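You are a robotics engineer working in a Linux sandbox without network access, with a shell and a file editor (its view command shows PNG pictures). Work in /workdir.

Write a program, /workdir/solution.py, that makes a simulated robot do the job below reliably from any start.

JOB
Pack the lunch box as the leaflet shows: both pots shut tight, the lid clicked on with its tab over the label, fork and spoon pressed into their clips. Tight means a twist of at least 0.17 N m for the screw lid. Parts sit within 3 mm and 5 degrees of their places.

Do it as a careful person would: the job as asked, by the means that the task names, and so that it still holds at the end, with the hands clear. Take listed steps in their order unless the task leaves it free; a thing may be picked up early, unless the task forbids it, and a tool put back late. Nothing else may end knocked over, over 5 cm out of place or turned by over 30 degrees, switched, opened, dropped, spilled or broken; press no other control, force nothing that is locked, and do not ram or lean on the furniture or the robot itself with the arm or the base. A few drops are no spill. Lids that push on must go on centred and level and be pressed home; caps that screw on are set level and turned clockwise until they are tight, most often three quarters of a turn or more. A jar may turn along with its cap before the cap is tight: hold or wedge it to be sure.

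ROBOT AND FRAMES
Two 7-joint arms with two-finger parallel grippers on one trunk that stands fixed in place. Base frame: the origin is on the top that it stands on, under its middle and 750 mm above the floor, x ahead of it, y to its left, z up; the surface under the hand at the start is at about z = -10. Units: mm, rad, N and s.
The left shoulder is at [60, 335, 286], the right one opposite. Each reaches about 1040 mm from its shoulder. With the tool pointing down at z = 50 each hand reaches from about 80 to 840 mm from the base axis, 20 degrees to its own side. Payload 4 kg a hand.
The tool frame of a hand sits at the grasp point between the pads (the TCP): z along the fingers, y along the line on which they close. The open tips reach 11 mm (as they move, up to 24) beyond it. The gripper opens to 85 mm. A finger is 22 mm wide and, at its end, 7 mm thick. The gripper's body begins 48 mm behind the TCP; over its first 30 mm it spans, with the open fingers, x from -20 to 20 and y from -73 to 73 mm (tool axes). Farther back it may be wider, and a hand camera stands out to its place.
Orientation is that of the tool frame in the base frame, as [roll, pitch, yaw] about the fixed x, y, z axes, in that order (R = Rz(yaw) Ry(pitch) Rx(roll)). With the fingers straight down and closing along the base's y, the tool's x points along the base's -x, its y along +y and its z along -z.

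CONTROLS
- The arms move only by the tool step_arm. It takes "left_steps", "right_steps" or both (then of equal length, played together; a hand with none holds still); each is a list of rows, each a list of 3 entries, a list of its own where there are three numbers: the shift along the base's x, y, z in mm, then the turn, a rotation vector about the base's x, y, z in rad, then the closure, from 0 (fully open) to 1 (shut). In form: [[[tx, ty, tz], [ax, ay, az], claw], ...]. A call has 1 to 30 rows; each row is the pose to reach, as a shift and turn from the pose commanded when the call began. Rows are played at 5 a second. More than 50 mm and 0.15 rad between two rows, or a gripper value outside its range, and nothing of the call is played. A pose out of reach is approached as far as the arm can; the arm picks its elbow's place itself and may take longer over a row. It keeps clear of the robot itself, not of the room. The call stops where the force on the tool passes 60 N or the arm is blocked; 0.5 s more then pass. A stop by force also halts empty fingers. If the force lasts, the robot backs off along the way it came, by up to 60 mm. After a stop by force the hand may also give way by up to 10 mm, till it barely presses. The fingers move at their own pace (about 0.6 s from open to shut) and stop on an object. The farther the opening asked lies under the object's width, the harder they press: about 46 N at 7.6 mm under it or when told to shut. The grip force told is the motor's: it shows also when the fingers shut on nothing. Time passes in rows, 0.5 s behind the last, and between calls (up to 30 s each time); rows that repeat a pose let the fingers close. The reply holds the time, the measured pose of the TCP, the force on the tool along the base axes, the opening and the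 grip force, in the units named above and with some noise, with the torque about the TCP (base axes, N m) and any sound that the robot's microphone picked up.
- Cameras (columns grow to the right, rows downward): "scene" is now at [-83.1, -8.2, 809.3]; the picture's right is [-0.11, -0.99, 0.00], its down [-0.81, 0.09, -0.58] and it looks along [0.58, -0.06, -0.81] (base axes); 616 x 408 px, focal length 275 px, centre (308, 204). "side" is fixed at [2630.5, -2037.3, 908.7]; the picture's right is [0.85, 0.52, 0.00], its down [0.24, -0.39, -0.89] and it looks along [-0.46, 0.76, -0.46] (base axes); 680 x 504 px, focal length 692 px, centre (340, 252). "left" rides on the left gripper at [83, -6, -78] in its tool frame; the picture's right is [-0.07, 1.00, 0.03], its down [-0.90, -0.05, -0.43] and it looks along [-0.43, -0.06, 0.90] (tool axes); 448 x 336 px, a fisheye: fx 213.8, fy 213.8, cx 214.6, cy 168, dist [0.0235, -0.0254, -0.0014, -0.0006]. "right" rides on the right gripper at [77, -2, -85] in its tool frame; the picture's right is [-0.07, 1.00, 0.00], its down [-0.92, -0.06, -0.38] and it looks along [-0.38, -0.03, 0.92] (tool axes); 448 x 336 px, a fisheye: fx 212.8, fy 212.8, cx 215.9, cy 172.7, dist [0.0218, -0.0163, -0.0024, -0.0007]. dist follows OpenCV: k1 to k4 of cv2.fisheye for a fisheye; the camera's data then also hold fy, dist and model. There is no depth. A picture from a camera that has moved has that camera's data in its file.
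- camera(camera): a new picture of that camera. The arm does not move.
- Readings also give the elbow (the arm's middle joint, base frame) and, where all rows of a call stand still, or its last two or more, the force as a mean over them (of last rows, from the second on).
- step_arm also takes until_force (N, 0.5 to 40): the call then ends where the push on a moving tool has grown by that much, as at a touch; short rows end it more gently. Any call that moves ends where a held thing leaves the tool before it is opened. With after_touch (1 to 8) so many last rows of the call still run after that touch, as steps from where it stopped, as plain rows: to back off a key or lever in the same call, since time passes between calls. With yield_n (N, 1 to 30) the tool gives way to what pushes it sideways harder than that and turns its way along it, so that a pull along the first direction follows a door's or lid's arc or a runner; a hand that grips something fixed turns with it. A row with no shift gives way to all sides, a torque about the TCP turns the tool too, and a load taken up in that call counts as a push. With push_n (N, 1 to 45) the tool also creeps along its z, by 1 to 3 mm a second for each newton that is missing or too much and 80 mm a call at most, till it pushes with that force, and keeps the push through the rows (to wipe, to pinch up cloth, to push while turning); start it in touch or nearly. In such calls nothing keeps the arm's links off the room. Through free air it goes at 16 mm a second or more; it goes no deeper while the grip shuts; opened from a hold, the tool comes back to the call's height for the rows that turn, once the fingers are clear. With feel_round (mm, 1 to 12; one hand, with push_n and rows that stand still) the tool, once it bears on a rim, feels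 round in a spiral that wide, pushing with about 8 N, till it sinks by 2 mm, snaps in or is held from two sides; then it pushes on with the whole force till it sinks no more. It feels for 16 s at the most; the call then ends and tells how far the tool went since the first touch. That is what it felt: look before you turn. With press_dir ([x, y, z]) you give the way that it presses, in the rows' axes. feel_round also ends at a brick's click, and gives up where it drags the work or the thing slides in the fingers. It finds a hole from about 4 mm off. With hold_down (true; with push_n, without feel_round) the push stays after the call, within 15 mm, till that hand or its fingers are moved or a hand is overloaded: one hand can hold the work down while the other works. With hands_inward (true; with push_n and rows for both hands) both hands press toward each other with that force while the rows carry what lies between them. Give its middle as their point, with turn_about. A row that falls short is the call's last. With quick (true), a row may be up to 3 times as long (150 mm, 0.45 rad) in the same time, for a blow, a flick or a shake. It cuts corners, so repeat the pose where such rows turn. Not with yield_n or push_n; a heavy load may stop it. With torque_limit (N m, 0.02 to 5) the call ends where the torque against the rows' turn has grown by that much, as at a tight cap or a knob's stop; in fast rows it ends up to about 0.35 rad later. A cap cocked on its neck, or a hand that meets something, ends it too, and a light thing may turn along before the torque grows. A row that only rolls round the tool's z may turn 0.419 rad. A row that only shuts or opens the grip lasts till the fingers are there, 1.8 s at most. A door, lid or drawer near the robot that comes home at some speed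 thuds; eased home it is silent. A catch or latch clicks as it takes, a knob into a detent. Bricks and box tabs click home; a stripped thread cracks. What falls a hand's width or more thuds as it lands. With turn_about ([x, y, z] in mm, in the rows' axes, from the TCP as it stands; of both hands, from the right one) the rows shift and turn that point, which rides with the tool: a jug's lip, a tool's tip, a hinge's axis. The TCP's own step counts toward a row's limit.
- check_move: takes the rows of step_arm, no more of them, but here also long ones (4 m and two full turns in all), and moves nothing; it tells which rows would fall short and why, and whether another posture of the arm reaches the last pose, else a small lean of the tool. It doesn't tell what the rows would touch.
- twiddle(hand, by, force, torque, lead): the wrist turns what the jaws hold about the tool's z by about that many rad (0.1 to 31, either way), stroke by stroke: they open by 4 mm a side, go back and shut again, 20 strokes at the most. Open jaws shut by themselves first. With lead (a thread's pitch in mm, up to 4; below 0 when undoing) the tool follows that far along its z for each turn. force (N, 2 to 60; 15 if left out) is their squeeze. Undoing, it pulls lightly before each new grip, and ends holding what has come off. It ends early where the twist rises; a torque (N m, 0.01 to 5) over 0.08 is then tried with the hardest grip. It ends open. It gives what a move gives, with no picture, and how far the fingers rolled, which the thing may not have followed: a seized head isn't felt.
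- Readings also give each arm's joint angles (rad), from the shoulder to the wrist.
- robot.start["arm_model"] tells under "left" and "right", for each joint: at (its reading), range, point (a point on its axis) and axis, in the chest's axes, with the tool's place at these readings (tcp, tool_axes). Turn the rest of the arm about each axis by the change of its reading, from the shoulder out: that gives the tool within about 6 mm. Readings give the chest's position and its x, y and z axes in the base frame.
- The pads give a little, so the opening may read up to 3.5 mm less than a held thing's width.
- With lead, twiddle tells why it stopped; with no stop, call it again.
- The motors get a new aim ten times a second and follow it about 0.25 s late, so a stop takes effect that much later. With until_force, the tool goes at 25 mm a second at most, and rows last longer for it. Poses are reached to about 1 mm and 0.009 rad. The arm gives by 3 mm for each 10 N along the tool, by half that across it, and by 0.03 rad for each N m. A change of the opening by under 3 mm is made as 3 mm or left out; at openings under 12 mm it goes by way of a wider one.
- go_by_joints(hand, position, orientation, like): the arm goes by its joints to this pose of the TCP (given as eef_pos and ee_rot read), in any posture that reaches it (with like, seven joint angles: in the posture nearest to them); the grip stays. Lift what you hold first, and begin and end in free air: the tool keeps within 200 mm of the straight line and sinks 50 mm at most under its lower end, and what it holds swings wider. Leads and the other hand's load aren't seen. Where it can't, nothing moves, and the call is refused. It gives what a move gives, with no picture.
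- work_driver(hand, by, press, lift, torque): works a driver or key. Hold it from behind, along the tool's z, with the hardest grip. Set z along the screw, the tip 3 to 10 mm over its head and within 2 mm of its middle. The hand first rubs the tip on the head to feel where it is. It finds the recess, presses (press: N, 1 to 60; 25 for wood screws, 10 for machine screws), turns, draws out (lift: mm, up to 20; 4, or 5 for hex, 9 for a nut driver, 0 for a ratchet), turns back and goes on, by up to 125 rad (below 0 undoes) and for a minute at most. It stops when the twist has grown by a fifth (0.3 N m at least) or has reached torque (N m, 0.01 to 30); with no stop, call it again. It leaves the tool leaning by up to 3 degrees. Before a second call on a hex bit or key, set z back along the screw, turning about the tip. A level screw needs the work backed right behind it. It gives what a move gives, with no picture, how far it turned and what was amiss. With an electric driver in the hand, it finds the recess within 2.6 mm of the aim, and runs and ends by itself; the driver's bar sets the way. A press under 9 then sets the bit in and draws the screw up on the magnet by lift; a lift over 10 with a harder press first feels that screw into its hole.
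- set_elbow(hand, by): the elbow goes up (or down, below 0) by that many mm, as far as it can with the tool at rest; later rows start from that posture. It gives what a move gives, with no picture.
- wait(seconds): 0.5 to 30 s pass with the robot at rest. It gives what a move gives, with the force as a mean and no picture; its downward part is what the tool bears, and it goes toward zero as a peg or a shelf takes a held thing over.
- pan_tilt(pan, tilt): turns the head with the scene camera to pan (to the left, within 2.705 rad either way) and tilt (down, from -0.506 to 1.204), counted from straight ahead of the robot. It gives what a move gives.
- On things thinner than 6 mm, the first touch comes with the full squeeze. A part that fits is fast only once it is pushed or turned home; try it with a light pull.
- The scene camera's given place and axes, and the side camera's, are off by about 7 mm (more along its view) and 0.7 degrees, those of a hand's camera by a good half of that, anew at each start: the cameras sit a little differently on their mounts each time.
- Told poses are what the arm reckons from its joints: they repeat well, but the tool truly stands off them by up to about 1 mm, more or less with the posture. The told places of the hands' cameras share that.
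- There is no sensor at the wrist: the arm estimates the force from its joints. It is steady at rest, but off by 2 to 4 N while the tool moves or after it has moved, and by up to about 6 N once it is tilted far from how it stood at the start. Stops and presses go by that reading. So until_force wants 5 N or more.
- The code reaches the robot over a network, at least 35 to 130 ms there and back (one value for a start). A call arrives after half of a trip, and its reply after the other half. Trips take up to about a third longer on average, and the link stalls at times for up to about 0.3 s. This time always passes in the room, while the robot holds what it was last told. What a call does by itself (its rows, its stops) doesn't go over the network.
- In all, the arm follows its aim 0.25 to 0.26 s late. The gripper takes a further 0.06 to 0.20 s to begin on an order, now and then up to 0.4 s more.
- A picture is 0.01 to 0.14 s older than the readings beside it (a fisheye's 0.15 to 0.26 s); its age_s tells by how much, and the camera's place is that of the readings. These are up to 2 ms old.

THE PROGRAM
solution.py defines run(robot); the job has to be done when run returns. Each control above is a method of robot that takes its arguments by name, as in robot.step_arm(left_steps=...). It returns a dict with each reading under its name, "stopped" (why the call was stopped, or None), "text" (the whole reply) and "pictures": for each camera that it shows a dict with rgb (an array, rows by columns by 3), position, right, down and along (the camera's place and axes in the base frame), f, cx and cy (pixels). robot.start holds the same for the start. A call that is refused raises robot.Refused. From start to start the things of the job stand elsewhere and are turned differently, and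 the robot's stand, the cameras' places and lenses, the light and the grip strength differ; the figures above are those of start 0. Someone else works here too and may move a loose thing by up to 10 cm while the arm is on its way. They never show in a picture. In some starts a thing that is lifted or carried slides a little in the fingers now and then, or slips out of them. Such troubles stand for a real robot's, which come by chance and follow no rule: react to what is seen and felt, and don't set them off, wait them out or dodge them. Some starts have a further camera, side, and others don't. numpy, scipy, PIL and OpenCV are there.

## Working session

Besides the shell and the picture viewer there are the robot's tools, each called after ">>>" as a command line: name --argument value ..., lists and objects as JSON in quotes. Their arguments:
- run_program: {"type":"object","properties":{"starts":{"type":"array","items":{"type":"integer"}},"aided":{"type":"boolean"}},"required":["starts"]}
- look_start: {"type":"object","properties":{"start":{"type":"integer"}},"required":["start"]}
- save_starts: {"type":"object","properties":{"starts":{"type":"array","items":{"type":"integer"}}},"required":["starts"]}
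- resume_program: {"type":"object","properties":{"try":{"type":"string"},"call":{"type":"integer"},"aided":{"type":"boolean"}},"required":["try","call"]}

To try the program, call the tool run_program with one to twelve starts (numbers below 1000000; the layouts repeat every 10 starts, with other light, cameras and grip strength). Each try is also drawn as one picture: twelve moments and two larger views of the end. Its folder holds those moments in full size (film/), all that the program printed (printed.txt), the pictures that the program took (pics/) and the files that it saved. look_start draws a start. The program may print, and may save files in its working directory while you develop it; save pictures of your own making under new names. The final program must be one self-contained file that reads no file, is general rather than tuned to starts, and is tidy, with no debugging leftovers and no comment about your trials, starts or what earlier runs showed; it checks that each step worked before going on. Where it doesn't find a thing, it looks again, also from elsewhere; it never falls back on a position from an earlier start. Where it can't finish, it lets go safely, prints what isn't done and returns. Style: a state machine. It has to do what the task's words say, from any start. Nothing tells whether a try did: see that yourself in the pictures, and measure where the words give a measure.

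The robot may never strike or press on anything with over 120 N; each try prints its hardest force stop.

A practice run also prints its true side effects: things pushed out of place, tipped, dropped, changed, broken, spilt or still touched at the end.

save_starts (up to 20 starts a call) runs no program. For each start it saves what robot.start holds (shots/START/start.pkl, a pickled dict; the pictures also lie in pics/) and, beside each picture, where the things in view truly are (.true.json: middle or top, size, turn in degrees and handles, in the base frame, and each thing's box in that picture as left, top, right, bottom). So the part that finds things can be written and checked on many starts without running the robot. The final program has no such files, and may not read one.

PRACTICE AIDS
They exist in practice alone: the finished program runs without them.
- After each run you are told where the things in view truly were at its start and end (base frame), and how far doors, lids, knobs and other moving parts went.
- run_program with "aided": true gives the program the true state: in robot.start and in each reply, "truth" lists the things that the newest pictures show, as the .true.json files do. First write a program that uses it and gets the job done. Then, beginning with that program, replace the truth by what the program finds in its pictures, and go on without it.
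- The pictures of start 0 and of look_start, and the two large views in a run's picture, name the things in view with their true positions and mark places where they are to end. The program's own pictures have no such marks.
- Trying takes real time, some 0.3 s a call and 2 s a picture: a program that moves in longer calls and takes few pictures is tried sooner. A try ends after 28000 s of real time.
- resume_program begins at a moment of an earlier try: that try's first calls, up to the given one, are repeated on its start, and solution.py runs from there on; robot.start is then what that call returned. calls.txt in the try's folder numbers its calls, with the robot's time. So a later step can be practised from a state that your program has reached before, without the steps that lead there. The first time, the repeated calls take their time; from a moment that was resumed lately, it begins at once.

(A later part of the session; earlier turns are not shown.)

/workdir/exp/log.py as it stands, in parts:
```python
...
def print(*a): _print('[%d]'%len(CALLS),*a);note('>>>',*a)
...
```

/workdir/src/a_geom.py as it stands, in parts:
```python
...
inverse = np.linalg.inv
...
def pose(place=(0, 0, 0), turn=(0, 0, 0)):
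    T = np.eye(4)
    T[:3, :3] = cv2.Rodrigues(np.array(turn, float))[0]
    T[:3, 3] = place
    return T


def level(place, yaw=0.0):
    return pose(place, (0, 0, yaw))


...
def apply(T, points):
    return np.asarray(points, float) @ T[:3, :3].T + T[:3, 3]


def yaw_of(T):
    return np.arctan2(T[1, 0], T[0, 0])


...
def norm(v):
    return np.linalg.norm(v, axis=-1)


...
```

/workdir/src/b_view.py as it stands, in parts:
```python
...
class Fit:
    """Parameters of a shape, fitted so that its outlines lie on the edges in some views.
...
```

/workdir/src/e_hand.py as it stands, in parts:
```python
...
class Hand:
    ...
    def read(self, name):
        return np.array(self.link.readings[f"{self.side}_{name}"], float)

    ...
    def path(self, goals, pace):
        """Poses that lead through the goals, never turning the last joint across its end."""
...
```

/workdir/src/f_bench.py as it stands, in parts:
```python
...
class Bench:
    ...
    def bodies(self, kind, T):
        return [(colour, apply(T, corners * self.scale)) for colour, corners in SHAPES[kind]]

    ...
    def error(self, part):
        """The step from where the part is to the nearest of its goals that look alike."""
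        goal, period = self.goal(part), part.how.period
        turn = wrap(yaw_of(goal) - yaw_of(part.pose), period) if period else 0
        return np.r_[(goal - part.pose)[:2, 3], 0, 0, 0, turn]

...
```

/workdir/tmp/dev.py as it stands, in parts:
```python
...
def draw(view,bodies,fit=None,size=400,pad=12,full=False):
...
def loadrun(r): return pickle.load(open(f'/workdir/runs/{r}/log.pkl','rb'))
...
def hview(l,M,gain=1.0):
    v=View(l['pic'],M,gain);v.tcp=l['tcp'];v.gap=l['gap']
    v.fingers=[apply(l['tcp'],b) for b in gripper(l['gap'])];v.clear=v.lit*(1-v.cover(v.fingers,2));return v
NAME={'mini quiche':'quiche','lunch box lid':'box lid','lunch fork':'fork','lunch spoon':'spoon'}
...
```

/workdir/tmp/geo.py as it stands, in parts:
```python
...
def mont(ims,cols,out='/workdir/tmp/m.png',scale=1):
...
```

```bash
cd /workdir && grep -v "locate\|in hand" runs/016_start0/trace.txt | cut -c1-200 | head -70; echo; grep -v "locate" runs/016_start11/trace.txt | cut -c1-200 | sed -n 1,130p
```

```text
   8   17.2 find_box left 
  38   69.2 calibrate m 92 93 92 92 [ 484.7  -130.4     0.46] 1.0022554825342624 [(array([ 3.7 ,  1.06,  4.27, -0.66, -0.46, -0.08]), array([0.99, 1.01, 1.  ])), (array([ 4.2 ,  1.66, -0.26,  0.02,  0
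  41   72.5 find_label right 
  58  103.6 take_stock []
  58  103.6 == LOCATE long divider
  72  129.6 grasp left m 98 true-est [ 0.5  0.8 -1.5] yaw 0.6 tilt 0 gap 2.9 40.5 w -0.3
  76  134.6 carry left m 85 93 63
  82  141.5 seat -> CARRY d [ 0.05 -0.4  54.41] push -1.5 w -0.7 yaw 180
  86  144.8 carry left m 90 92 59 58 35
  97  155.9 seat -> CARRY d [ 0.08 -0.01 54.81] push -0.9 w -0.7 yaw 180
 101  159.1 carry left m 92 92 64
 112  171.0 >>> SEAT: the long divider stops 28 mm over its place
 120  184.0 recover left 
 137  214.1 take_stock [('long divider', 'true-est [0.8 0.9 1.5] yaw -0.3 tilt 0')]
 137  214.1 == LOCATE long divider
 153  245.4 grasp right m 96 true-est [ 0.5 -1.1 -1.5] yaw -0.3 tilt 0 gap 2.9 40.1 w 1.2
 157  250.3 carry right m 92 98 84
 169  264.4 seat -> RELEASE d [-1.01 -0.29 -3.62] push 9.1 w 1.2 yaw -0
 178  277.2 check right m 59 59 27 99 lon[-0.7 -0.5]-0.0 true-est [0.6 1.7 1.7] yaw 0.0 tilt 0
 178  277.2 == LOCATE short divider
 194  294.7 grasp right m 97 true-est [ 0.6 -1.4 -1.5] yaw -0.1 tilt 0 gap 2.9 40.3 w 1.1
 198  301.0 carry right m 90 92 71
 204  310.9 seat -> RELEASE d [-0.51 -0.3  -0.21] push 9.7 w -0.3 yaw -90
 213  325.7 check right m 58 68 49 95 78 sho[-0.1  1.1]0.2 true-est [-0.1  3.1  1.7] yaw -0.5 tilt 0
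 213  325.7 == LOCATE short divider
 228  342.2 grasp right m 96 true-est [ 1.6 -0.8 -1.5] yaw -0.1 tilt 0 gap 2.9 40.5 w 1.1
 232  348.0 carry right m 96 96 87
 237  357.1 seat -> RELEASE d [-0.46  0.27 -0.21] push 10.1 w -0.4 yaw -90
 246  371.2 check right m 81 90 77 51 51 sho[-0.6  2.7]0.0 sho[ 0.4 -3.5]-0.2 true-est [ 1.7 -2.2  1.7] yaw 0.2 tilt 0
 246  371.2 == LOCATE raisin pot
 261  386.0 grasp right m 68 true-est [-0.2 -0.4 -1.2] yaw 0.0 tilt 0 gap 44.4 37.0 w -0.1
 265  392.9 carry right m 82 94 79
 273  402.1 seat -> RELEASE d [0.22 0.3  0.39] push 0.3 w -1.0 yaw -135
 282  414.9 check right m 56 56 37 62 73 84 79 sho[0.7 2. ]0.1 sho[ 0.9 -2.1]-0.0 rai[2.5 2.6] true-est [0.7 2.6 1.3] yaw 0.0 tilt 0
 282  414.9 == NUDGE raisin pot
 292  427.7 nudge right m 74 100
 298  436.8 check right m 62 97 73 80 83 sho[0.4 2.1]-0.2 sho[ 0.7 -4.5]-0.4 rai[1.9 1.3] true-est [0.6 2.5 1.3] yaw 0.0 tilt 0
 298  436.8 == NUDGE raisin pot
 308  449.2 nudge right m 91 99
 314  458.5 check right m 56 56 43 98 72 74 82 sho[-0.7  1.6]0.0 sho[-0.2 -3.9]-0.1 rai[0.9 0.1] true-est [1.8 1.4 1.3] yaw 0.0 tilt 0
 314  458.5 == LOCATE dip pot
 329  472.9 grasp right m 59 true-est [-1.2 -2.  -1.2] yaw 0.0 tilt 0 gap 40.0 26.3 w -0.0
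 333  479.4 carry right m 53 79 88
 341  488.6 seat -> RELEASE d [ 0.11 -0.06  0.29] push -0.5 w -1.0 yaw -135
 350  501.8 check right m 59 59 53 98 73 81 81 89 sho[1.2 1.8]-0.1 sho[ 1.4 -4. ]-0.0 rai[ 2.8 -0.1] dip[ 1.6 -0.3] true-est [1.2 0.8 1.3] yaw 0.0 tilt 0
 350  501.8 == NUDGE raisin pot
 361  514.5 nudge right m 99 100
 367  522.8 check right m 70 99 74 53 56 83 84 sho[-0.7  1.6]0.2 sho[ 0.9 -2.8]0.0 rai[ 0.2 -1. ] true-est [0.3 2.  1.3] yaw 0.0 tilt 0
 367  522.8 == LOCATE screw lid
 382  540.6 grasp right m 51 true-est [ 0.2 -0.5 -1.2] yaw 0.0 tilt 0 gap 47.5 45.8 w -0.0
 386  547.3 carry right m 100 98 87 99
 395  556.2 seat -> RELEASE d [ 0.06 -0.02  4.83] push 6.3 w 0.6 yaw -45
 404  568.9 check right m 53 53 40 77 76 70 82 58 59 sho[0.4 1.9]-0.2 sho[ 0.8 -3.2]-0.1 rai[0.4 1. ] dip[0.9 1.2] scr[0. 0.] true-est [0.8 2.7 2.3] yaw 0.0 tilt 0
 404  568.9 == NUDGE dip pot
 415  584.9 nudge right m 85 85
 421  594.1 check right m 64 87 75 80 88 68 sho[0.8 2.5]1.0 sho[ 0.7 -2.2]-0.1 rai[ 1.4 -0.3] dip[ 0.8 -1.8] true-est [0.8 0.8 1.3] yaw 0.0 tilt 0
 421  594.1 == NUDGE dip pot
 431  608.8 nudge right m 85 77
 437  618.0 check right m 52 52 38 69 66 63 84 58 57 sho[0.6 3.1]0.3 sho[ 0.9 -2.5]-0.4 rai[1.1 1.4] dip[ 1.9 -1.6] true-est [0.9 0.9 1.3] yaw 0.0 tilt 0
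 437  618.0 == NUDGE dip pot
 447  633.1 nudge right m 80 79
 453  642.4 check right m 48 48 42 73 70 57 57 83 58 58 sho[0.4 2.5]-0.0 sho[ 1.  -3.1]-0.3 dip[ 1.8 -1.7] true-est [1.  1.1 1.3] yaw 0.0 tilt 0
 453  642.4 == SCREW screw lid
 461  657.2    excess 6.87 push 12.3 [ 0.15  0.1  -0.18]
 462  664.0    excess 4.31 push 14.0 [ 0.15  0.22 -0.12]
 475  684.0    excess 4.17 push 13.4 [ 0.11  0.21 -0.07]
 476  690.9    excess 2.17 push 11.9 [ 0.09  0.37 -0.07]
 489  711.1    excess 1.97 push 13.5 [-0.02  0.12 -0.01]
 490  718.0    excess 2.07 push 12.9 [ 0.14  0.36 -0.12]
 499  734.9    excess 2.27 push 11.6 [ 0.08 -0.13 -0.13]

   8   16.2 find_box left 
  38   66.7 calibrate m 83 83 96 96 [431.59 -63.82   9.71] 1.0137988451635147 [(array([ 0.99, -2.01,  6.29,  0.47, -1.06,  0.43]), array([0.98, 0.98, 1.04])), (array([-2.92, -0.57, -0.4 , -0.26,  0.75
  41   69.8 find_label right 
  58   98.5 take_stock []
  58   98.5 == LOCATE long divider
  69  122.5 grasp left m 98 true-est [ 1.1 -0.1  3. ] yaw 0.5 tilt 0 gap 2.9 35.0 w 0.1
  72  126.1    in hand 0.99 [0.5 0.8 1.3 0.  0.3 0.3] 0.94 [ 0.2  0.9  3.6  0.  -1.2  0.3] true-est [ 1.1 -0.5  2.9] yaw 0.2 tilt 0 gap 2.9
  73  127.2 carry left m 98 94 85
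  79  137.1 seat -> RELEASE d [ 0.07 -0.37 -0.25] push 8.7 w -0.1 yaw -180
  88  150.1 check left m 90 94 lon[-0.2  0.2]0.3 true-est [-0.3 -0.3 -2.8] yaw 0.8 tilt 0
  88  150.1 == LOCATE short divider
 103  168.7 grasp right m 93 true-est [0.9 0.3 3. ] yaw 0.1 tilt 0 gap 2.9 35.6 w 1.4
 106  173.3    in hand 0.93 [ 0.5 -0.4 -0.2  0.   0.8 -0.1] 0.78 [ 0.  -0.4  0.5  0.   0.6 -0. ] true-est [ 1.1 -0.6  2.8] yaw -0.5 tilt 0 gap 2.9
 107  174.4 carry right m 93 78 73
 113  183.7 seat -> RELEASE d [-0.61 -0.14 -0.15] push 9.6 w 0.1 yaw -90
 122  197.4 check right m 87 93 72 sho[-0.4 -0.4]0.3 true-est [-0.5 -0.7 -2.8] yaw 0.1 tilt 0
 122  197.4 == LOCATE short divider
 138  213.7 grasp right m 98 true-est [-1.6 -0.   2. ] yaw -0.0 tilt 0 gap 2.9 35.9 w 1.5
 141  218.6    in hand 0.95 [-0.1 -0.1  2.7  0.  -2.4  0.2] 0.96 [ 0.  -0.2  1.5  0.  -2.5  0.1] true-est [-1.3  0.4  4.1] yaw -0.1 tilt 2 gap 2.9
 142  219.7 carry right m 95 96 86
 149  226.4 seat -> CARRY d [-0.07 -0.16 54.45] push -1.3 w -0.1 yaw -90
 152  228.3    in hand 0.96 [ 0.  -0.2  1.5  0.  -2.5  0.1] 0.93 [-0.1 -0.1  1.7  0.  -2.4  0. ] true-est [-1.7  0.   3.9] yaw 0.3 tilt 2 gap 2.9
 153  229.4 carry right m 96 92 85
 160  236.1 seat -> CARRY d [-0.23  0.04 53.95] push 0.7 w -0.1 yaw -90
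 163  238.1    in hand 0.93 [-0.1 -0.1  1.7  0.  -2.4  0. ] 0.93 [ 0.5 -0.2  1.5  0.  -2.5  0.1] true-est [-1.4  0.1  4.3] yaw 0.4 tilt 2 gap 2.9
 164  239.1 carry right m 92 92 77
 172  249.6 seat -> RELEASE d [-0.28 -0.65  0.15] push 9.9 w -0.1 yaw -90
 181  263.5 check right m 93 98 77 80 sho[-0.4  2.7]0.2 sho[ 0.1 -0.7]0.3 true-est [-0.5 -1.2 -2.8] yaw 0.1 tilt 0
 181  263.5 == LOCATE raisin pot
 196  277.6 grasp right m 77 true-est [ 0.8 -0.7  2.3] yaw 0.0 tilt 0 gap 41.2 20.4 w -0.1
 199  282.8    in hand 0.79 [-0.4 -0.5 -0.2  0.   1.1  0. ] 0.92 [-0.9 -0.4  0.4  0.   1.5 -0. ] true-est [0.4 0.5 2.4] yaw 0.0 tilt 0 gap 41.2
 200  283.9 carry right m 79 92 84
 208  292.9 seat -> RELEASE d [ 0.11 -0.79  0.65] push 0.3 w 0.9 yaw -45
 217  305.5 check right m 64 98 85 83 93 sho[0.8 1.7]0.2 rai[0.2 0.3] true-est [-1.2  0.2 -3.1] yaw 0.0 tilt 0
 217  305.5 == LOCATE dip pot
 232  320.9 grasp right m 65 true-est [0.5 0.3 2.3] yaw 0.0 tilt 0 gap 39.3 18.2 w 0.1
 235  326.3    in hand 0.62 [-0.9 -0.6  0.8  0.  -0.4 -0. ] 0.98 [-0.8 -0.2  0.6  0.  -0.4 -0. ] true-est [0.3 0.3 2.5] yaw 0.0 tilt 0 gap 39.3
 236  327.4 carry right m 61 98 98
 244  336.4 seat -> RELEASE d [0.3  0.12 0.25] push -0.1 w 1.0 yaw -45
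 253  348.8 check right m 75 97 84 88 98 90 sho[-1.5 -0.3]0.1 rai[-1.3  0.8] dip[-0.6  0.6] true-est [ 0.9  0.1 -3.1] yaw 0.0 tilt 0
 253  348.8 == NUDGE raisin pot
 263  361.3 nudge right m 90 99
 269  370.4 check right m 78 97 87 85 93 89 sho[-0.6  2.5]0.3 rai[-0.9 -1.1] true-est [ 0.3  0.2 -3.1] yaw 0.0 tilt 0
 269  370.4 == LOCATE screw lid
 279  381.6 grasp right m 86 true-est [ 0.5 -0.2  2.1] yaw 0.0 tilt 0 gap 48.4 40.5 w 0.1
 282  386.2    in hand 0.98 [ 0.8 -0.3 -1.5  0.  -0.5 -0. ] 1.00 [ 1.   0.2 -1.6  0.  -1.  -0. ] true-est [0.1 0.6 2.3] yaw 0.0 tilt 0 gap 48.4
 283  389.6 carry right m 98 100 89 96
 293  398.5 seat -> RELEASE d [-0.25 -0.27  7.29] push 7.0 w 0.9 yaw -45
 302  411.3 check right m 82 97 70 77 95 95 lon[-1.6  0.3]0.0 sho[-1.4 -0.1]0.0 rai[-0.5 -2.4] dip[-0.7  1.2] scr[0. 0.] true-est [ 1.3  0.  -2.8] yaw 0.0 tilt 0
 302  411.3 == NUDGE screw lid
 314  429.4 nudge right m 99 98
 320  437.8 check right m 71 92 84 91 95 93 sho[-0.3 -2.1]0.3 rai[ 0.6 -0.2] scr[0. 0.] true-est [-0.  -0.6 -2.8] yaw 0.0 tilt 0
 320  437.8 == SCREW screw lid
 330  453.4    excess 3.88 push 11.8 [ 0.11 -0.05 -0.03]
 331  460.2    excess 1.48 push 11.6 [-0.27 -0.16 -0.02]
 343  478.7    excess 1.28 push 12.8 [0.07 0.   0.07]
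 344  485.6    excess -0.97 push 9.9 [-0.01 -0.3   0.21]
 356  504.0    excess -1.02 push 13.4 [-0.22  0.    0.11]
 357  510.9    excess -2.77 push 12.9 [ 0.04 -0.29  0.01]
 369  529.6    excess -2.47 push 12.5 [-0.1  -0.17  0.14]
 370  536.5    excess -2.62 push 12.7 [ 0.08 -0.1   0.06]
 371  538.0 screw right m 100 96 85 54 54 100 67 97 90
 388  566.6    ! stopped in row 7 (right hand): the held thing left the tool; the commanded pose is now the measured one 
 397  576.7    ! stopped in row 2 (right hand): the torque grew by the amount asked; the commanded pose is now the measured one 
 406  587.2    ! stopped in row 2 (right hand): the torque grew by the amount asked; the commanded pose is now the measured one 
 407  588.7 tighten right m 100 98
 413  597.7 check right m 78 98 85 84 97 84 rai[ 4.8 -2.6] dip[-0.4  1.3] scr[0. 0.] true-est [-0.2  0.8 -2.5] yaw 0.0 tilt 0
 413  597.7 == NUDGE screw lid
 424  611.6 nudge right m 91 90
 430  619.8 check right m 68 98 78 72 92 74 sho[0.2 2.8]0.2 sho[ 0.7 -2.6]0.2 rai[0.6 0.7] dip[0.5 1.5] scr[0. 0.] true-est [-0.5  0.7 -2.5] yaw 0.0 tilt 0
 430  619.8 == NUDGE dip pot
 441  635.4 nudge right m 94 100
 447  644.4 check right m 79 96 85 85 100 93 lon[-1.7 -0.1]0.1 sho[-0.8  2.1]0.4 sho[-1.4  0.4]0.3 dip[-0.8 -1. ] true-est [ 0.4 -1.1 -3.1] yaw 0.0 tilt 0
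 447  644.4 == LOCATE snap lid
 461  658.5 grasp right m 60 true-est [-0.2  0.2  2. ] yaw 0.0 tilt 0 gap 48.8 40.6 w -0.0
 464  663.3    in hand 0.97 [ 2.3 -0.5 -2.3  0.  -1.2  0. ] 1.00 [ 2.2 -0.4 -2.9  0.  -1.1  0. ] true-est [ 0.  -0.3  2.3] yaw 0.0 tilt 0 gap 48.8
 465  664.6 carry right m 96 100 95 98
 475  674.3    !  heard: snap
 475  674.3 seat -> RELEASE d [-0.44 -0.03  0.69] push 10.4 w -0.6 yaw -136
 484  687.0 check right m 77 97 83 86 94 87 lon[-1.6  0.3]-0.1 sho[-1.2  0.1]0.1 dip[-1.4 -1. ] sna[0. 0.] true-est [-0.5 -1.1 -2.9] yaw 0.0 tilt 0
 484  687.0 == SNAP snap lid
 488  694.8    excess -2.14 push 1.6 [0.19 0.3  0.01]
 489  696.2 snap right m 90 97
 495  706.4 check right m 74 97 82 86 95 87 lon[-1.7  0.5]-0.1 sho[-1.5  0.1]0.1 dip[-1.4 -1.2] sna[0. 0.] true-est [ 0.3 -0.6 -2.2] yaw 0.0 tilt 0
 495  706.4 == LOCATE baking cup
 510  722.4 grasp right m 77 true-est [0.3 0.3 1.4] yaw 0.0 tilt 0 gap 36.4 0.8 w -0.1
 513  726.5    in hand 0.72 [-2.1  0.5  2.8  0.   1.2 -0. ] 0.63 [-1.3  0.4  3.4  0.   1.3 -0. ] true-est [0.4 0.5 1.3] yaw 0.0 tilt 1 gap 36.4
 514  727.6 carry right m 72 63 83
 522  736.4 seat -> RELEASE d [-0.22 -0.28  2.25] push -0.5 w 0.8 yaw -45
 531  749.1 check right m 75 98 82 82 88 87 98 sho[-0.9  1.2]0.3 sho[-1.5  0.1]0.4 dip[-1.4 -2.2] bak[-2.3 -0. ] true-est [-0.8 -0.1 -2.2] yaw 0.0 tilt 0
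 531  749.1 == NUDGE snap lid
 542  763.4 nudge right m 90 97
 548  773.6 check right m 82 94 83 81 81 69 99 sho[-0.2 -1.3]0.0 dip[ 1.4 -1. ] sna[0. 0.] bak[-1.5  0.5] true-est [ 0.4 -1.9 -2.2] yaw 0.0 tilt 0
 548  773.6 == NUDGE baking cup
 558  787.8 nudge right m 88 100
 564  798.2 check right m 83 98 80 80 81 87 97 sho[-0.3  2.3]0.2 dip[ 1.4 -0.6] bak[-1.5  0.5] true-est [-0.4 -0.2 -2.2] yaw 0.0 tilt 0
 564  798.2 == LOCATE baking cup
 577  812.9 grasp right m 77 true-est [ 0.8 -0.4  1.4] yaw 0.0 tilt 0 gap 36.4 0.9 w -1.0
 580  817.5    in hand 0.62 [-2.7 -1.7  4.   0.   1.7  0. ] 0.57 [-2.  -1.9  3.6  0.   1.4  0. ] true-est [ 0.6 -0.1  1.1] yaw 0.0 tilt 0 gap 36.4
 581  818.7 carry right m 62 57 75
 587  826.0 seat -> RELEASE d [-0.06 -0.13  0.45] push -0.2 w 0.8 yaw -45
 596  838.6 check right m 80 98 81 74 89 87 97 96 sho[0.3 2.5]0.4 dip[ 2.  -0.8] bak[-2.5  1.3] true-est [-0.  -0.6 -2.2] yaw 0.0 tilt 0
 596  838.6 == NUDGE baking cup
 606  858.3 nudge left m 80 100
 612  867.2 check left m 80 90 68 70 90 89 79 89 lon[ 1.8 -0.1]-0.1 bak[-2.3 -0.6] bak[-2.1  1.5] true-est [-0.   1.6 -2.2] yaw 0.0 tilt 0
 612  867.2 == NUDGE baking cup
 625  888.0 nudge right m 77 100
 631  898.4 check right m 80 99 78 78 97 87 99 99 lon[-1.2 -0.2]0.0 dip[ 1.2 -1.3] bak[-1.9  0.1] bak[-3.3  0.8] true-est [ 0.3  0.1 -2.2] yaw 0.0 tilt 0
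 631  898.4 == NUDGE baking cup
 641  919.6 nudge left m 71 100
 647  929.3 check left m 74 83 75 75 85 87 91 95 lon[1.6 0.3]0.2 sho[-0.4  3.3]-0.1 bak[-2.4  0.6] bak[-2.7  1.3] true-est [ 0.4 -1.  -2.2] yaw 0.0 tilt 0
 647  929.3 == NUDGE baking cup
 660  949.6 nudge right m 73 100
 666  960.1 check right m 88 98 78 74 84 88 97 100 dip[ 1.8 -0.7] bak[-1.4  0.5] bak[-2.7  1.1] true-est [ 0.5 -0.2 -2.2] yaw 0.0 tilt 0
 666  960.1 == NUDGE baking cup
 679  983.1 nudge left m 77 100
 685  992.3 check left m 86 90 74 77 89 90 90 98 lon[2.2 0.2]0.2 sho[-0.3  1.6]0.2 bak[-1.8 -0. ] bak[-2.1  1.5] true-est [-0.1  0.2 -2.2] yaw 0.0 tilt 0
 685  992.3 == NUDGE baking cup
 696 1008.9 nudge left m 97 100
 702 1018.1 check left m 87 91 77 68 89 89 88 97 lon[ 2.3 -0. ]0.2 sho[-0.   1.9]0.1 dip[ 1.3 -0.6] bak[-1.9  0.1] bak[-1.7  1.3] true-est [-0.3  0.4 -2.2] yaw 0.0 tilt 0
 702 1018.1 == LOCATE quiche
 717 1037.6 grasp right m 89 true-est [ 2.2 -0.1  3.5] yaw 0.0 tilt 0 gap 42.4 0.2 w -0.1
 721 1045.2    in hand 0.85 [ 1.4 -0.3  1.7  0.  -0.1  0. ] 0.00 [-1.1 -0.3  1.3  0.   0.2 -0. ] true-est [-206.3  236.5   75. ] yaw 0.0 tilt 0 gap 42.4
 721 1045.2 >>> CARRY: the quiche has slipped from the fingers
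 721 1045.2 recover right 
 738 1074.0 take_stock [('quiche', 'true-est [ 1.4 -0.4 -2.5] yaw 0.0 tilt 0')]
 738 1074.0 == LOCATE quiche
 755 1105.1 grasp right m 86 true-est [1.3 0.3 3.5] yaw 0.0 tilt 0 gap 42.4 0.2 w -0.1
 759 1112.5    in hand 0.83 [ 1.2  0.1  1.5  0.  -0.8  0. ] 0.00 [-2.6 -0.7  1.5  0.   0.4 -0. ] true-est [-209.6  233.1   72.9] yaw 0.0 tilt 0 gap 42.4
 759 1112.5 >>> CARRY: the quiche has slipped from the fingers
```

```bash
cd /workdir && cat tmp/dev.py; ls runs/016_start3 | head; ls runs/016_start3/pics | head -5; cat runs/016_start3/printed.txt | tail -30 | cut -c1-300
```

```text
import glob as _g
for _f in sorted(_g.glob('/workdir/src/[a-y]_*.py')): exec(compile(open(_f).read(),_f,'exec'))
import pickle, json, glob, sys, time
from geo import mont, save
np.set_printoptions(precision=2,suppress=True,linewidth=200)
def draw(view,bodies,fit=None,size=400,pad=12,full=False):
    pts=[]
    for c,b in bodies:
        i,j,t=view.outline(b);pts.append(view.project(b[i]*(1-t)+b[j]*t))
    A=np.vstack(pts) if pts else np.zeros((1,2));H,W=view.clear.shape
    lo=np.clip(A.min(0)-pad,0,[W-20,H-20]).astype(int);hi=np.clip(A.max(0)+pad,lo+20,[W,H]).astype(int)
    if full: lo=np.array([0,0]);hi=np.array([W,H])
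    k=size/max(hi-lo)
    im=cv2.resize(np.uint8(np.clip(view.rgb*(0.6+0.4*view.clear[...,None]),0,1)*255)[lo[1]:hi[1],lo[0]:hi[0]],None,fx=k,fy=k,interpolation=cv2.INTER_CUBIC)
    f=lambda p:tuple(int(a) for a in np.round((p-lo+.5)*k-.5))
    if fit:
        for pr in fit.pairs:
            if pr[0] is view:
                for e in pr[5]: cv2.circle(im,f(e),1,(0,0,0),-1)
    for p in A: cv2.circle(im,f(p),1 if size>300 else 0,(255,0,255),-1)
    return im
def flat(view,T,w,h,res,img=None):
    a=(np.arange(int(w/res))+.5)*res-w/2;b=h/2-(np.arange(int(h/res))+.5)*res
    P=T[:3,3]+a[None,:,None]*T[:3,0]+b[:,None,None]*T[:3,1]
    uv=np.float32(view.project(P))
    return np.uint8(np.clip(cv2.remap(view.rgb,uv[...,0],uv[...,1],cv2.INTER_CUBIC),0,1)*255)
def grid(im,w,h,res,step=10):
    for a in range(-int(w/2//step)*step,int(w/2)+1,step):
        for b in range(-int(h/2//step)*step,int(h/2)+1,step):
            cv2.circle(im,(int((a+w/2)/res),int((h/2-b)/res)),2 if a==0 or b==0 else 1,(255,0,0),-1)
    return im
RUNS=['005_start10','004_start11','004_start12','005_start3','005_start4','005_start15','005_start6','005_start7','005_start8','005_start9']
def loadrun(r): return pickle.load(open(f'/workdir/runs/{r}/log.pkl','rb'))
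def grey(V):
    g=np.mean([v.rgb[v.cover(v.fingers,-6)*v.lit>.5].mean(0) for v in V],0);return g.mean()/g
def hview(l,M,gain=1.0):
    v=View(l['pic'],M,gain);v.tcp=l['tcp'];v.gap=l['gap']
    v.fingers=[apply(l['tcp'],b) for b in gripper(l['gap'])];v.clear=v.lit*(1-v.cover(v.fingers,2));return v
NAME={'mini quiche':'quiche','lunch box lid':'box lid','lunch fork':'fork','lunch spoon':'spoon'}
def truepose(t,sc):
    k=NAME.get(t['name'],t['name'])
    T=level(t['centre'],np.radians(t['yaw']))
    V=np.vstack([c for _,c in SHAPES[k]]);mid=(V.min(0)+V.max(0))/2
    if k=='box lid': mid[1]=-4.3
    return k,T@pose(-mid*sc)
calls.txt
film
film.png
log.pkl
pics
printed.txt
solution.py
trace.txt
000_left.json
000_left.png
000_right.json
000_right.png
000_scene.json
[814] CARRY: the ice pack has slipped from the fingers
[831] Not in sight: ice pack
[849] Not in sight: ice pack
[867] Not in sight: ice pack
[885] Not in sight: ice pack
[903] Not in sight: ice pack
[904] Not done: ice pack, clementine, box lid, fork, spoon
```

```bash
cd /workdir && cat > tmp/rl.py <<'EOF'
import sys;sys.path.insert(0,'/workdir/tmp')
exec(open('/workdir/tmp/dev.py').read())
from PIL import Image
import os
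class Run:
    def __init__(s,name):
        s.name=name;d=loadrun(name);s.log=d['log'];s.calls=d['calls'];s.start=d['start']
        s.files=sorted(glob.glob(f'/workdir/runs/{name}/pics/*.png'))
        s.hand=[f for f in s.files if ('left' in f or 'right' in f) and not os.path.basename(f).startswith('000')]
    def view(s,i,M=None):
        l=s.log[i];pic=dict(l['pic']);pic['rgb']=np.array(Image.open(s.hand[i]).convert('RGB'))
        return hview(dict(l,pic=pic),l['M'] if M is None else M,l['bal'])
    def true(s,i,kind,near=None):
        l=s.log[i];c=[t for t in l['truth'] or [] if NAME.get(t['name'],t['name'])==kind or (kind=='box' and t['name']=='lunch box')]
        if not c: return None
        return c[0] if near is None else min(c,key=lambda t:norm(np.array(t['centre'])[:2]-near[:2]))
    def bench(s,i):
        l=s.log[i];b=Bench();b.box=l['box'];b.scale=l['scale']
        for p,(T,pk,f) in zip(b.parts,l['parts']): p.pose,p.packed,p.fast=T,pk,f
        return b
EOF
cat > tmp/u1.py <<'EOF'
exec(open('/workdir/tmp/rl.py').read())
R=Run('016_start3');print(len(R.log),len(R.hand),R.hand[:3])
for t in R.log[-1]['truth']: print({k:v for k,v in t.items() if k not in('box',)})
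print(R.log[60].keys())
EOF
python tmp/u1.py | cut -c1-330
```

```text
206 206 ['/workdir/runs/016_start3/pics/012_left.png', '/workdir/runs/016_start3/pics/014_left.png', '/workdir/runs/016_start3/pics/016_left.png']
{'name': 'long divider', 'centre': [467.0, -58.0, 27.0], 'size': [220.0, 3.0, 40.0], 'yaw': -87.0, 'tilt': 0, 'foot_top_z': [7.0, 46.0]}
{'name': 'short divider', 'centre': [469.0, -96.0, 27.0], 'size': [150.0, 3.0, 40.0], 'yaw': -177.0, 'tilt': 0, 'foot_top_z': [7.0, 46.0]}
{'name': 'short divider', 'centre': [464.0, -21.0, 27.0], 'size': [150.0, 3.0, 40.0], 'yaw': -177.0, 'tilt': 0, 'foot_top_z': [7.0, 46.0]}
{'name': 'dip pot', 'centre': [433.0, -134.0, 25.0], 'size': [47.0, 47.0, 37.0], 'yaw': -166.0, 'tilt': 0, 'foot_top_z': [7.0, 43.0]}
{'name': 'raisin pot', 'centre': [510.0, -129.0, 25.0], 'size': [47.0, 47.0, 37.0], 'yaw': 125.0, 'tilt': 0, 'foot_top_z': [7.0, 43.0]}
{'name': 'baking cup', 'centre': [429.0, -62.0, 18.0], 'size': [56.0, 56.0, 22.0], 'yaw': 73.0, 'tilt': 0, 'foot_top_z': [6.0, 29.0]}
{'name': 'mini quiche', 'centre': [504.0, -55.0, 23.0], 'size': [50.0, 50.0, 27.0], 'yaw': -137.0, 'tilt': 0, 'foot_top_z': [10.0, 36.0]}
{'name': 'baking cup', 'centre': [504.0, -56.0, 18.0], 'size': [56.0, 56.0, 22.0], 'yaw': -30.0, 'tilt': 0, 'foot_top_z': [6.0, 29.0]}
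{'name': 'mini quiche', 'centre': [429.0, -61.0, 23.0], 'size': [50.0, 50.0, 27.0], 'yaw': 165.0, 'tilt': 0, 'foot_top_z': [10.0, 36.0]}
{'name': 'clementine', 'centre': [349.0, 278.0, 23.0], 'size': [52.0, 52.0, 41.0], 'yaw': 179.0, 'tilt': 0, 'foot_top_z': [3.0, 43.0]}
{'name': 'ice pack', 'centre': [517.0, 51.0, 69.0], 'size': [54.0, 54.0, 26.0], 'yaw': -61.0, 'tilt': 0, 'foot_top_z': [56.0, 82.0]}
{'name': 'snap lid', 'centre': [433.0, -134.0, 41.0], 'size': [51.0, 51.0, 12.0], 'yaw': 170.0, 'tilt': 0, 'foot_top_z': [35.0, 47.0]}
{'name': 'screw lid', 'centre': [509.0, -130.0, 40.0], 'size': [51.0, 51.0, 12.0], 'yaw': -10.0, 'tilt': 0, 'foot_top_z': [34.0, 46.0]}
{'name': 'lunch box lid', 'centre': [436.0, -345.0, 18.0], 'size': [235.0, 173.0, 30.0], 'yaw': -91.0, 'tilt': 0, 'foot_top_z': [3.0, 33.0]}
{'name': 'lunch fork', 'centre': [552.0, -339.0, 14.0], 'size': [127.0, 22.0, 8.0], 'yaw': -95.0, 'tilt': 2, 'foot_top_z': [8.0, 20.0]}
{'name': 'lunch spoon', 'centre': [614.0, -332.0, 15.0], 'size': [125.0, 30.0, 8.0], 'yaw': 84.0, 'tilt': 5, 'foot_top_z': [8.0, 21.0]}
dict_keys(['n', 'side', 'pic', 'truth', 'gap', 'tcp', 'M', 'bal', 'box', 'scale', 'held', 'state', 'part', 'parts'])
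```

```bash
cd /workdir && cat > tmp/u2.py <<'EOF'
exec(open('/workdir/tmp/rl.py').read())
for name in sys.argv[1:]:
    R=Run(name);L=R.log;print(name)
    for i in range(1,len(L)-1):
        if L[i]['state']=='check' and L[i+1]['state']!='check':
            b=R.bench(i+1);D=[t['centre'] for t in L[i]['truth'] if 'divider' in t['name'] and norm(np.array(t['centre'])[:2]-b.box[:2,3])<50]
            if len(D)<3: continue
            tb=level(np.r_[np.mean(D,0)[:2],b.box[2,3]],yaw_of(b.box))
            s='%d %s box %s'%(i,L[i]['side'][0],apply(inverse(b.box),tb[:3,3])[:2].round(1))
            for p in b.parts:
                if p.packed and 'divider' not in p.kind and 'lid' not in p.kind:
                    t=R.true(i,p.kind,p.pose[:3,3])
                    if t: s+=' %s%s/%s'%(p.kind[:3],(apply(inverse(tb),t['centre'])-(p.place if p.base is None else p.base.place)*b.scale)[:2].round(1),(-b.box[:3,:3].T@b.error(p)[:3])[:2].round(1))
            print(s.replace('  ',' ').replace('[ ','['))
EOF
python tmp/u2.py 016_start3 | cut -c1-200|head -22;python tmp/u2.py 016_start0 | cut -c1-200|head -12;python tmp/u2.py 016_start6 | cut -c1-200|head -22
```

```text
016_start3
44 l box [0.3 -0.3]
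51 l box [0.4 -0.5] rai[2. -0.]/[2. -0.3]
54 r box [-0.6 -0. ] rai[0.3 -0.4]/[-1.3 -0.1]
61 l box [0.3 -0.3] rai[-0.1 0.2]/[-0.6 0. ] dip[0.7 -0.8]/[0.2 -0.8]
69 l box [-0.5 -0.1] rai[0.1 -1.3]/[2.8 3. ] dip[0.5 -1.3]/[0.4 -0.8]
72 r box [-1.6 0.2] rai[1.2 -1.5]/[-0.3 0.5] dip[0.4 -1.5]/[-1.5 -0.8]
75 r box [-0.8 -0.1] rai[0.2 -1.5]/[0.6 0.4] dip[-1.5 0.6]/[-1.8 1.1]
78 r box [-0.7 0. ] rai[0.2 -1.4]/[0.7 0.2] dip[-1.4 0.7]/[-1.8 1. ]
82 r box [-0.5 -0.2] rai[0.3 0.5]/[-1.5 0.2] dip[-0.5 0.5]/[-1.5 0.9]
89 l box [0.3 -0.3] rai[-1.  1.2]/[-0.7 0.2] dip[-2.2 0.3]/[-1.8 0.4]
92 r box [0.3 -0.5] rai[-0.7 0.7]/[-1.2 0.1] dip[-2.4 0.7]/[-2.3 1.3]
95 r box [-1.6 0.1] rai[-0.6 0.4]/[-2.7 -0.1] dip[-0.6 -0.6]/[-2.2 0.3]
98 r box [0. -0.4] rai[0.3 -0.6]/[-1. -0.6] dip[-0.6 -0.6]/[-0.9 0.2]
105 l box [1.4 -0.1] rai[-0.  0.1]/[1.5 -0.6] dip[-0.2 0.1]/[1.2 -0.3] bak[-0.3 1.5]/[1. 1.]
112 l box [0.2 -0.4] rai[0.2 -0.2]/[0.9 -0.6] dip[-0.4 -0.2]/[0. -0.3] bak[-0.1 1.5]/[0.6 0.9] bak[-2.9 -1.4]/[-3.2 -1.8]
115 r box [0.2 0.1] rai[0.4 -0.7]/[0. -0.9] dip[-0.7 -0.7]/[-0.8 -0. ] bak[1.1 0.5]/[0.5 0.7] bak[-3.2 -2.4]/[-2.8 -1.8]
118 r box [0.3 -0.1] rai[0.9 -0.5]/[-0. -0.8] dip[0.2 -0.5]/[-0.4 0.2] bak[0.6 1.5]/[0.3 0.7] bak[-3.3 -1.3]/[-2.7 -1.7]
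121 r box [-0.5 -0.2] rai[0.2 -0.4]/[-0.2 -0.7] dip[0.5 -0.4]/[-0.2 0.2] bak[0.9 1.5]/[0.3 0.8] bak[-2.9 -1.4]/[-2.4 -1.6]
124 r box [0.3 -0.5] rai[0.4 -0.7]/[-0.1 -0.8] dip[-0.7 -0.7]/[-0.5 0.2] bak[0.1 1.5]/[0.6 0.7] bak[-3.1 -1.4]/[-2.4 -1.7]
127 r box [0.5 -0.3] rai[0.3 -0.5]/[-0.2 -0.6] dip[-0.6 -0.5]/[-0.4 0.3] bak[0. 1.5]/[0.2 0.7] bak[-3. -1.4]/[-2.4 -1.5]
139 r box [0.7 -0.4] rai[0.4 -0.6]/[0. -0.9] dip[-0.6 -0.6]/[-0.3 0.2] bak[0.1 1.5]/[0.3 0.8] bak[-3.1 -1.4]/[-2.3 -1.6] qui[0.1 1.5]/[0.5 -0.7]
016_start0
58 r box [1.2 0.5]
65 r box [0.1 0.9] rai[-1.9 -0.9]/[-2.5 -2.6]
68 r box [0.3 1.8] rai[-1.6 -0.6]/[-1.9 -1.3]
71 r box [1.6 1.8] rai[-0.8 -0.4]/[-0.9 -0.1]
78 r box [-0.1 2.4] rai[-0.8 -0.3]/[-2.8 0.1] dip[-0.3 -1.3]/[-1.6 0.3]
81 r box [0.9 1.9] rai[-0.8 1.1]/[-0.2 1. ] dip[-0.2 -0.9]/[0.3 0.3]
88 r box [0. 0.9] rai[0.3 0.8]/[-0.4 -1. ] dip[-0.3 -1.2]/[-0.9 -1.2]
91 r box [-0.3 0.8] rai[-0.1 1.7]/[-1.4 0.3] dip[0.3 1.7]/[-0.8 1.8]
94 r box [-0.1 1.1] rai[0.7 0.4]/[-1.1 -1.4] dip[-0.9 1.4]/[-1.9 1.6]
97 r box [-0.2 0.8] rai[0.6 0.9]/[-0.6 -0.9] dip[-0.7 2. ]/[-1.8 1.7]
160 r box [-1.5 0.5] rai[-0.9 -0.5]/[-2.6 -1.6] dip[0.2 2.4]/[-2.4 1.7]
016_start6
44 l box [0.5 -0.8]
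51 r box [0.4 0.1] rai[0.3 2. ]/[-0.3 1.9]
54 r box [1. -0.] rai[0.2 0.9]/[-0.5 -0.1]
61 r box [1. -0.1] rai[0.2 0.9]/[-0.6 0.1] dip[0.5 -0.2]/[-0.2 0.1]
68 r box [0.1 -0.2] rai[0.6 0.4]/[0.4 0.6] dip[0.6 -0.7]/[-0.3 -0.3]
74 r box [0.8 -0.1] rai[-0.5 1.2]/[-0.4 1. ] dip[0.3 -0.4]/[-0. -0.3]
81 r box [0.2 -0. ] rai[-0.5 1.4]/[-0.5 1.2] dip[1.2 -0.9]/[0.9 0.1]
84 r box [0.1 -0.5] rai[-0.5 1.4]/[-0.8 1. ] dip[1. 0.5]/[0.6 0.5]
91 r box [0.7 -0.2] rai[-0.6 1.5]/[-0.5 0.9] dip[1.1 0.6]/[1. 0.5] bak[-0.7 2.5]/[-0.4 2.3]
94 r box [0.3 0.3] rai[-0.1 0.4]/[-0.1 1. ] dip[1.2 -0.5]/[0.8 0.3] bak[-0.4 3.2]/[-0.4 2.4]
97 r box [0.6 -0.4] rai[0.1 1.1]/[-0.5 1. ] dip[1.3 0.2]/[0.5 0.5] bak[-0.  2.5]/[-0.4 2.3]
100 r box [0.7 0.1] rai[-0.9 1. ]/[-0.4 1. ] dip[0.4 0.2]/[0.7 0.4] bak[-0.4 3.2]/[-0.3 2.4]
107 r box [0.7 0.3] rai[-0.9 1.1]/[-0.5 0.8] dip[0.4 0.2]/[0.7 0.5] bak[-0.4 3.2]/[-0.5 2.4] bak[-0.3 0.7]/[-0.5 0.5]
114 r box [0.6 0.2] rai[-0.9 1.1]/[-0.5 0.9] dip[0.4 0.3]/[0.8 0.8] bak[-0.4 3.2]/[-0.2 2.6] bak[-0.3 0.7]/[-0.5 0.5] qui[-1.  2.4]/[-2.7 -1. ]
121 r box [0.8 -0.2] rai[-0.9 1.1]/[-0.4 1. ] dip[0.4 0.2]/[0.9 0.5] bak[-0.4 3.2]/[-0.7 2.4] bak[-0.3 0.7]/[-0.6 0.5] qui[0.4 2.6]/[-0. -1.1]
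128 r box [0.4 0.3] rai[-0.9 1. ]/[-0.7 1.2] dip[0.4 0.2]/[0.7 0.4] bak[-0.4 3.2]/[-0.7 2.3] bak[-0.4 0.7]/[-0.6 0.5] qui[0.4 2.6]/[1.6 -1.1]
143 r box [0.9 0.3] rai[-0.8 1. ]/[-0.3 1. ] dip[0.4 0.1]/[0.8 0.5] bak[-0.4 3.2]/[-0.5 2.4] bak[0.6 -1.3]/[1.1 -2.1] qui[0.4 2.6]/[-0.1 -1.2] qui[0.8 2.3]/[0.6 0.8]
```

```bash
cd /workdir && cat > tmp/u3.py <<'EOF'
exec(open('/workdir/tmp/rl.py').read())
ims=[]
for name,i in (('016_start0',78),('016_start3',72)):
    R=Run(name);b=R.bench(i+1);V=[R.view(i-1),R.view(i)]
    T=b.box
    fit=Fit(lambda x,view:b.bodies('box',T@pose(x[:3],x[3:])),np.zeros(6),(5,5,0,0,0,.08),V,(8,4,2,2))
    print(fit.merit,fit.x)
    for v in V: ims.append(draw(v,b.bodies('box',T@pose(fit.x[:3],fit.x[3:])),fit,size=760))
mont(ims,2)
EOF
python tmp/u3.py; grep -n "def mont" -A12 tmp/geo.py | head -20
```

```text
0.03614457831325301 [-0.13 -0.12  0.    0.    0.    0.04]
0.8213592233009709 [ 0. -0.  0.  0.  0. -0.]
40:def mont(ims,cols,out='/workdir/tmp/m.png',scale=1):
41-    ims=[cv2.resize(i,None,fx=scale,fy=scale,interpolation=cv2.INTER_CUBIC) if scale!=1 else i for i in ims]
42-    h=max(i.shape[0] for i in ims);w=max(i.shape[1] for i in ims)
43-    rows=(len(ims)+cols-1)//cols
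44-    M=np.zeros((rows*h,cols*w,3),np.uint8)
45-    for k,i in enumerate(ims):
46-        M[k//cols*h:k//cols*h+i.shape[0],k%cols*w:k%cols*w+i.shape[1]]=i
47-    save(M,out)
```

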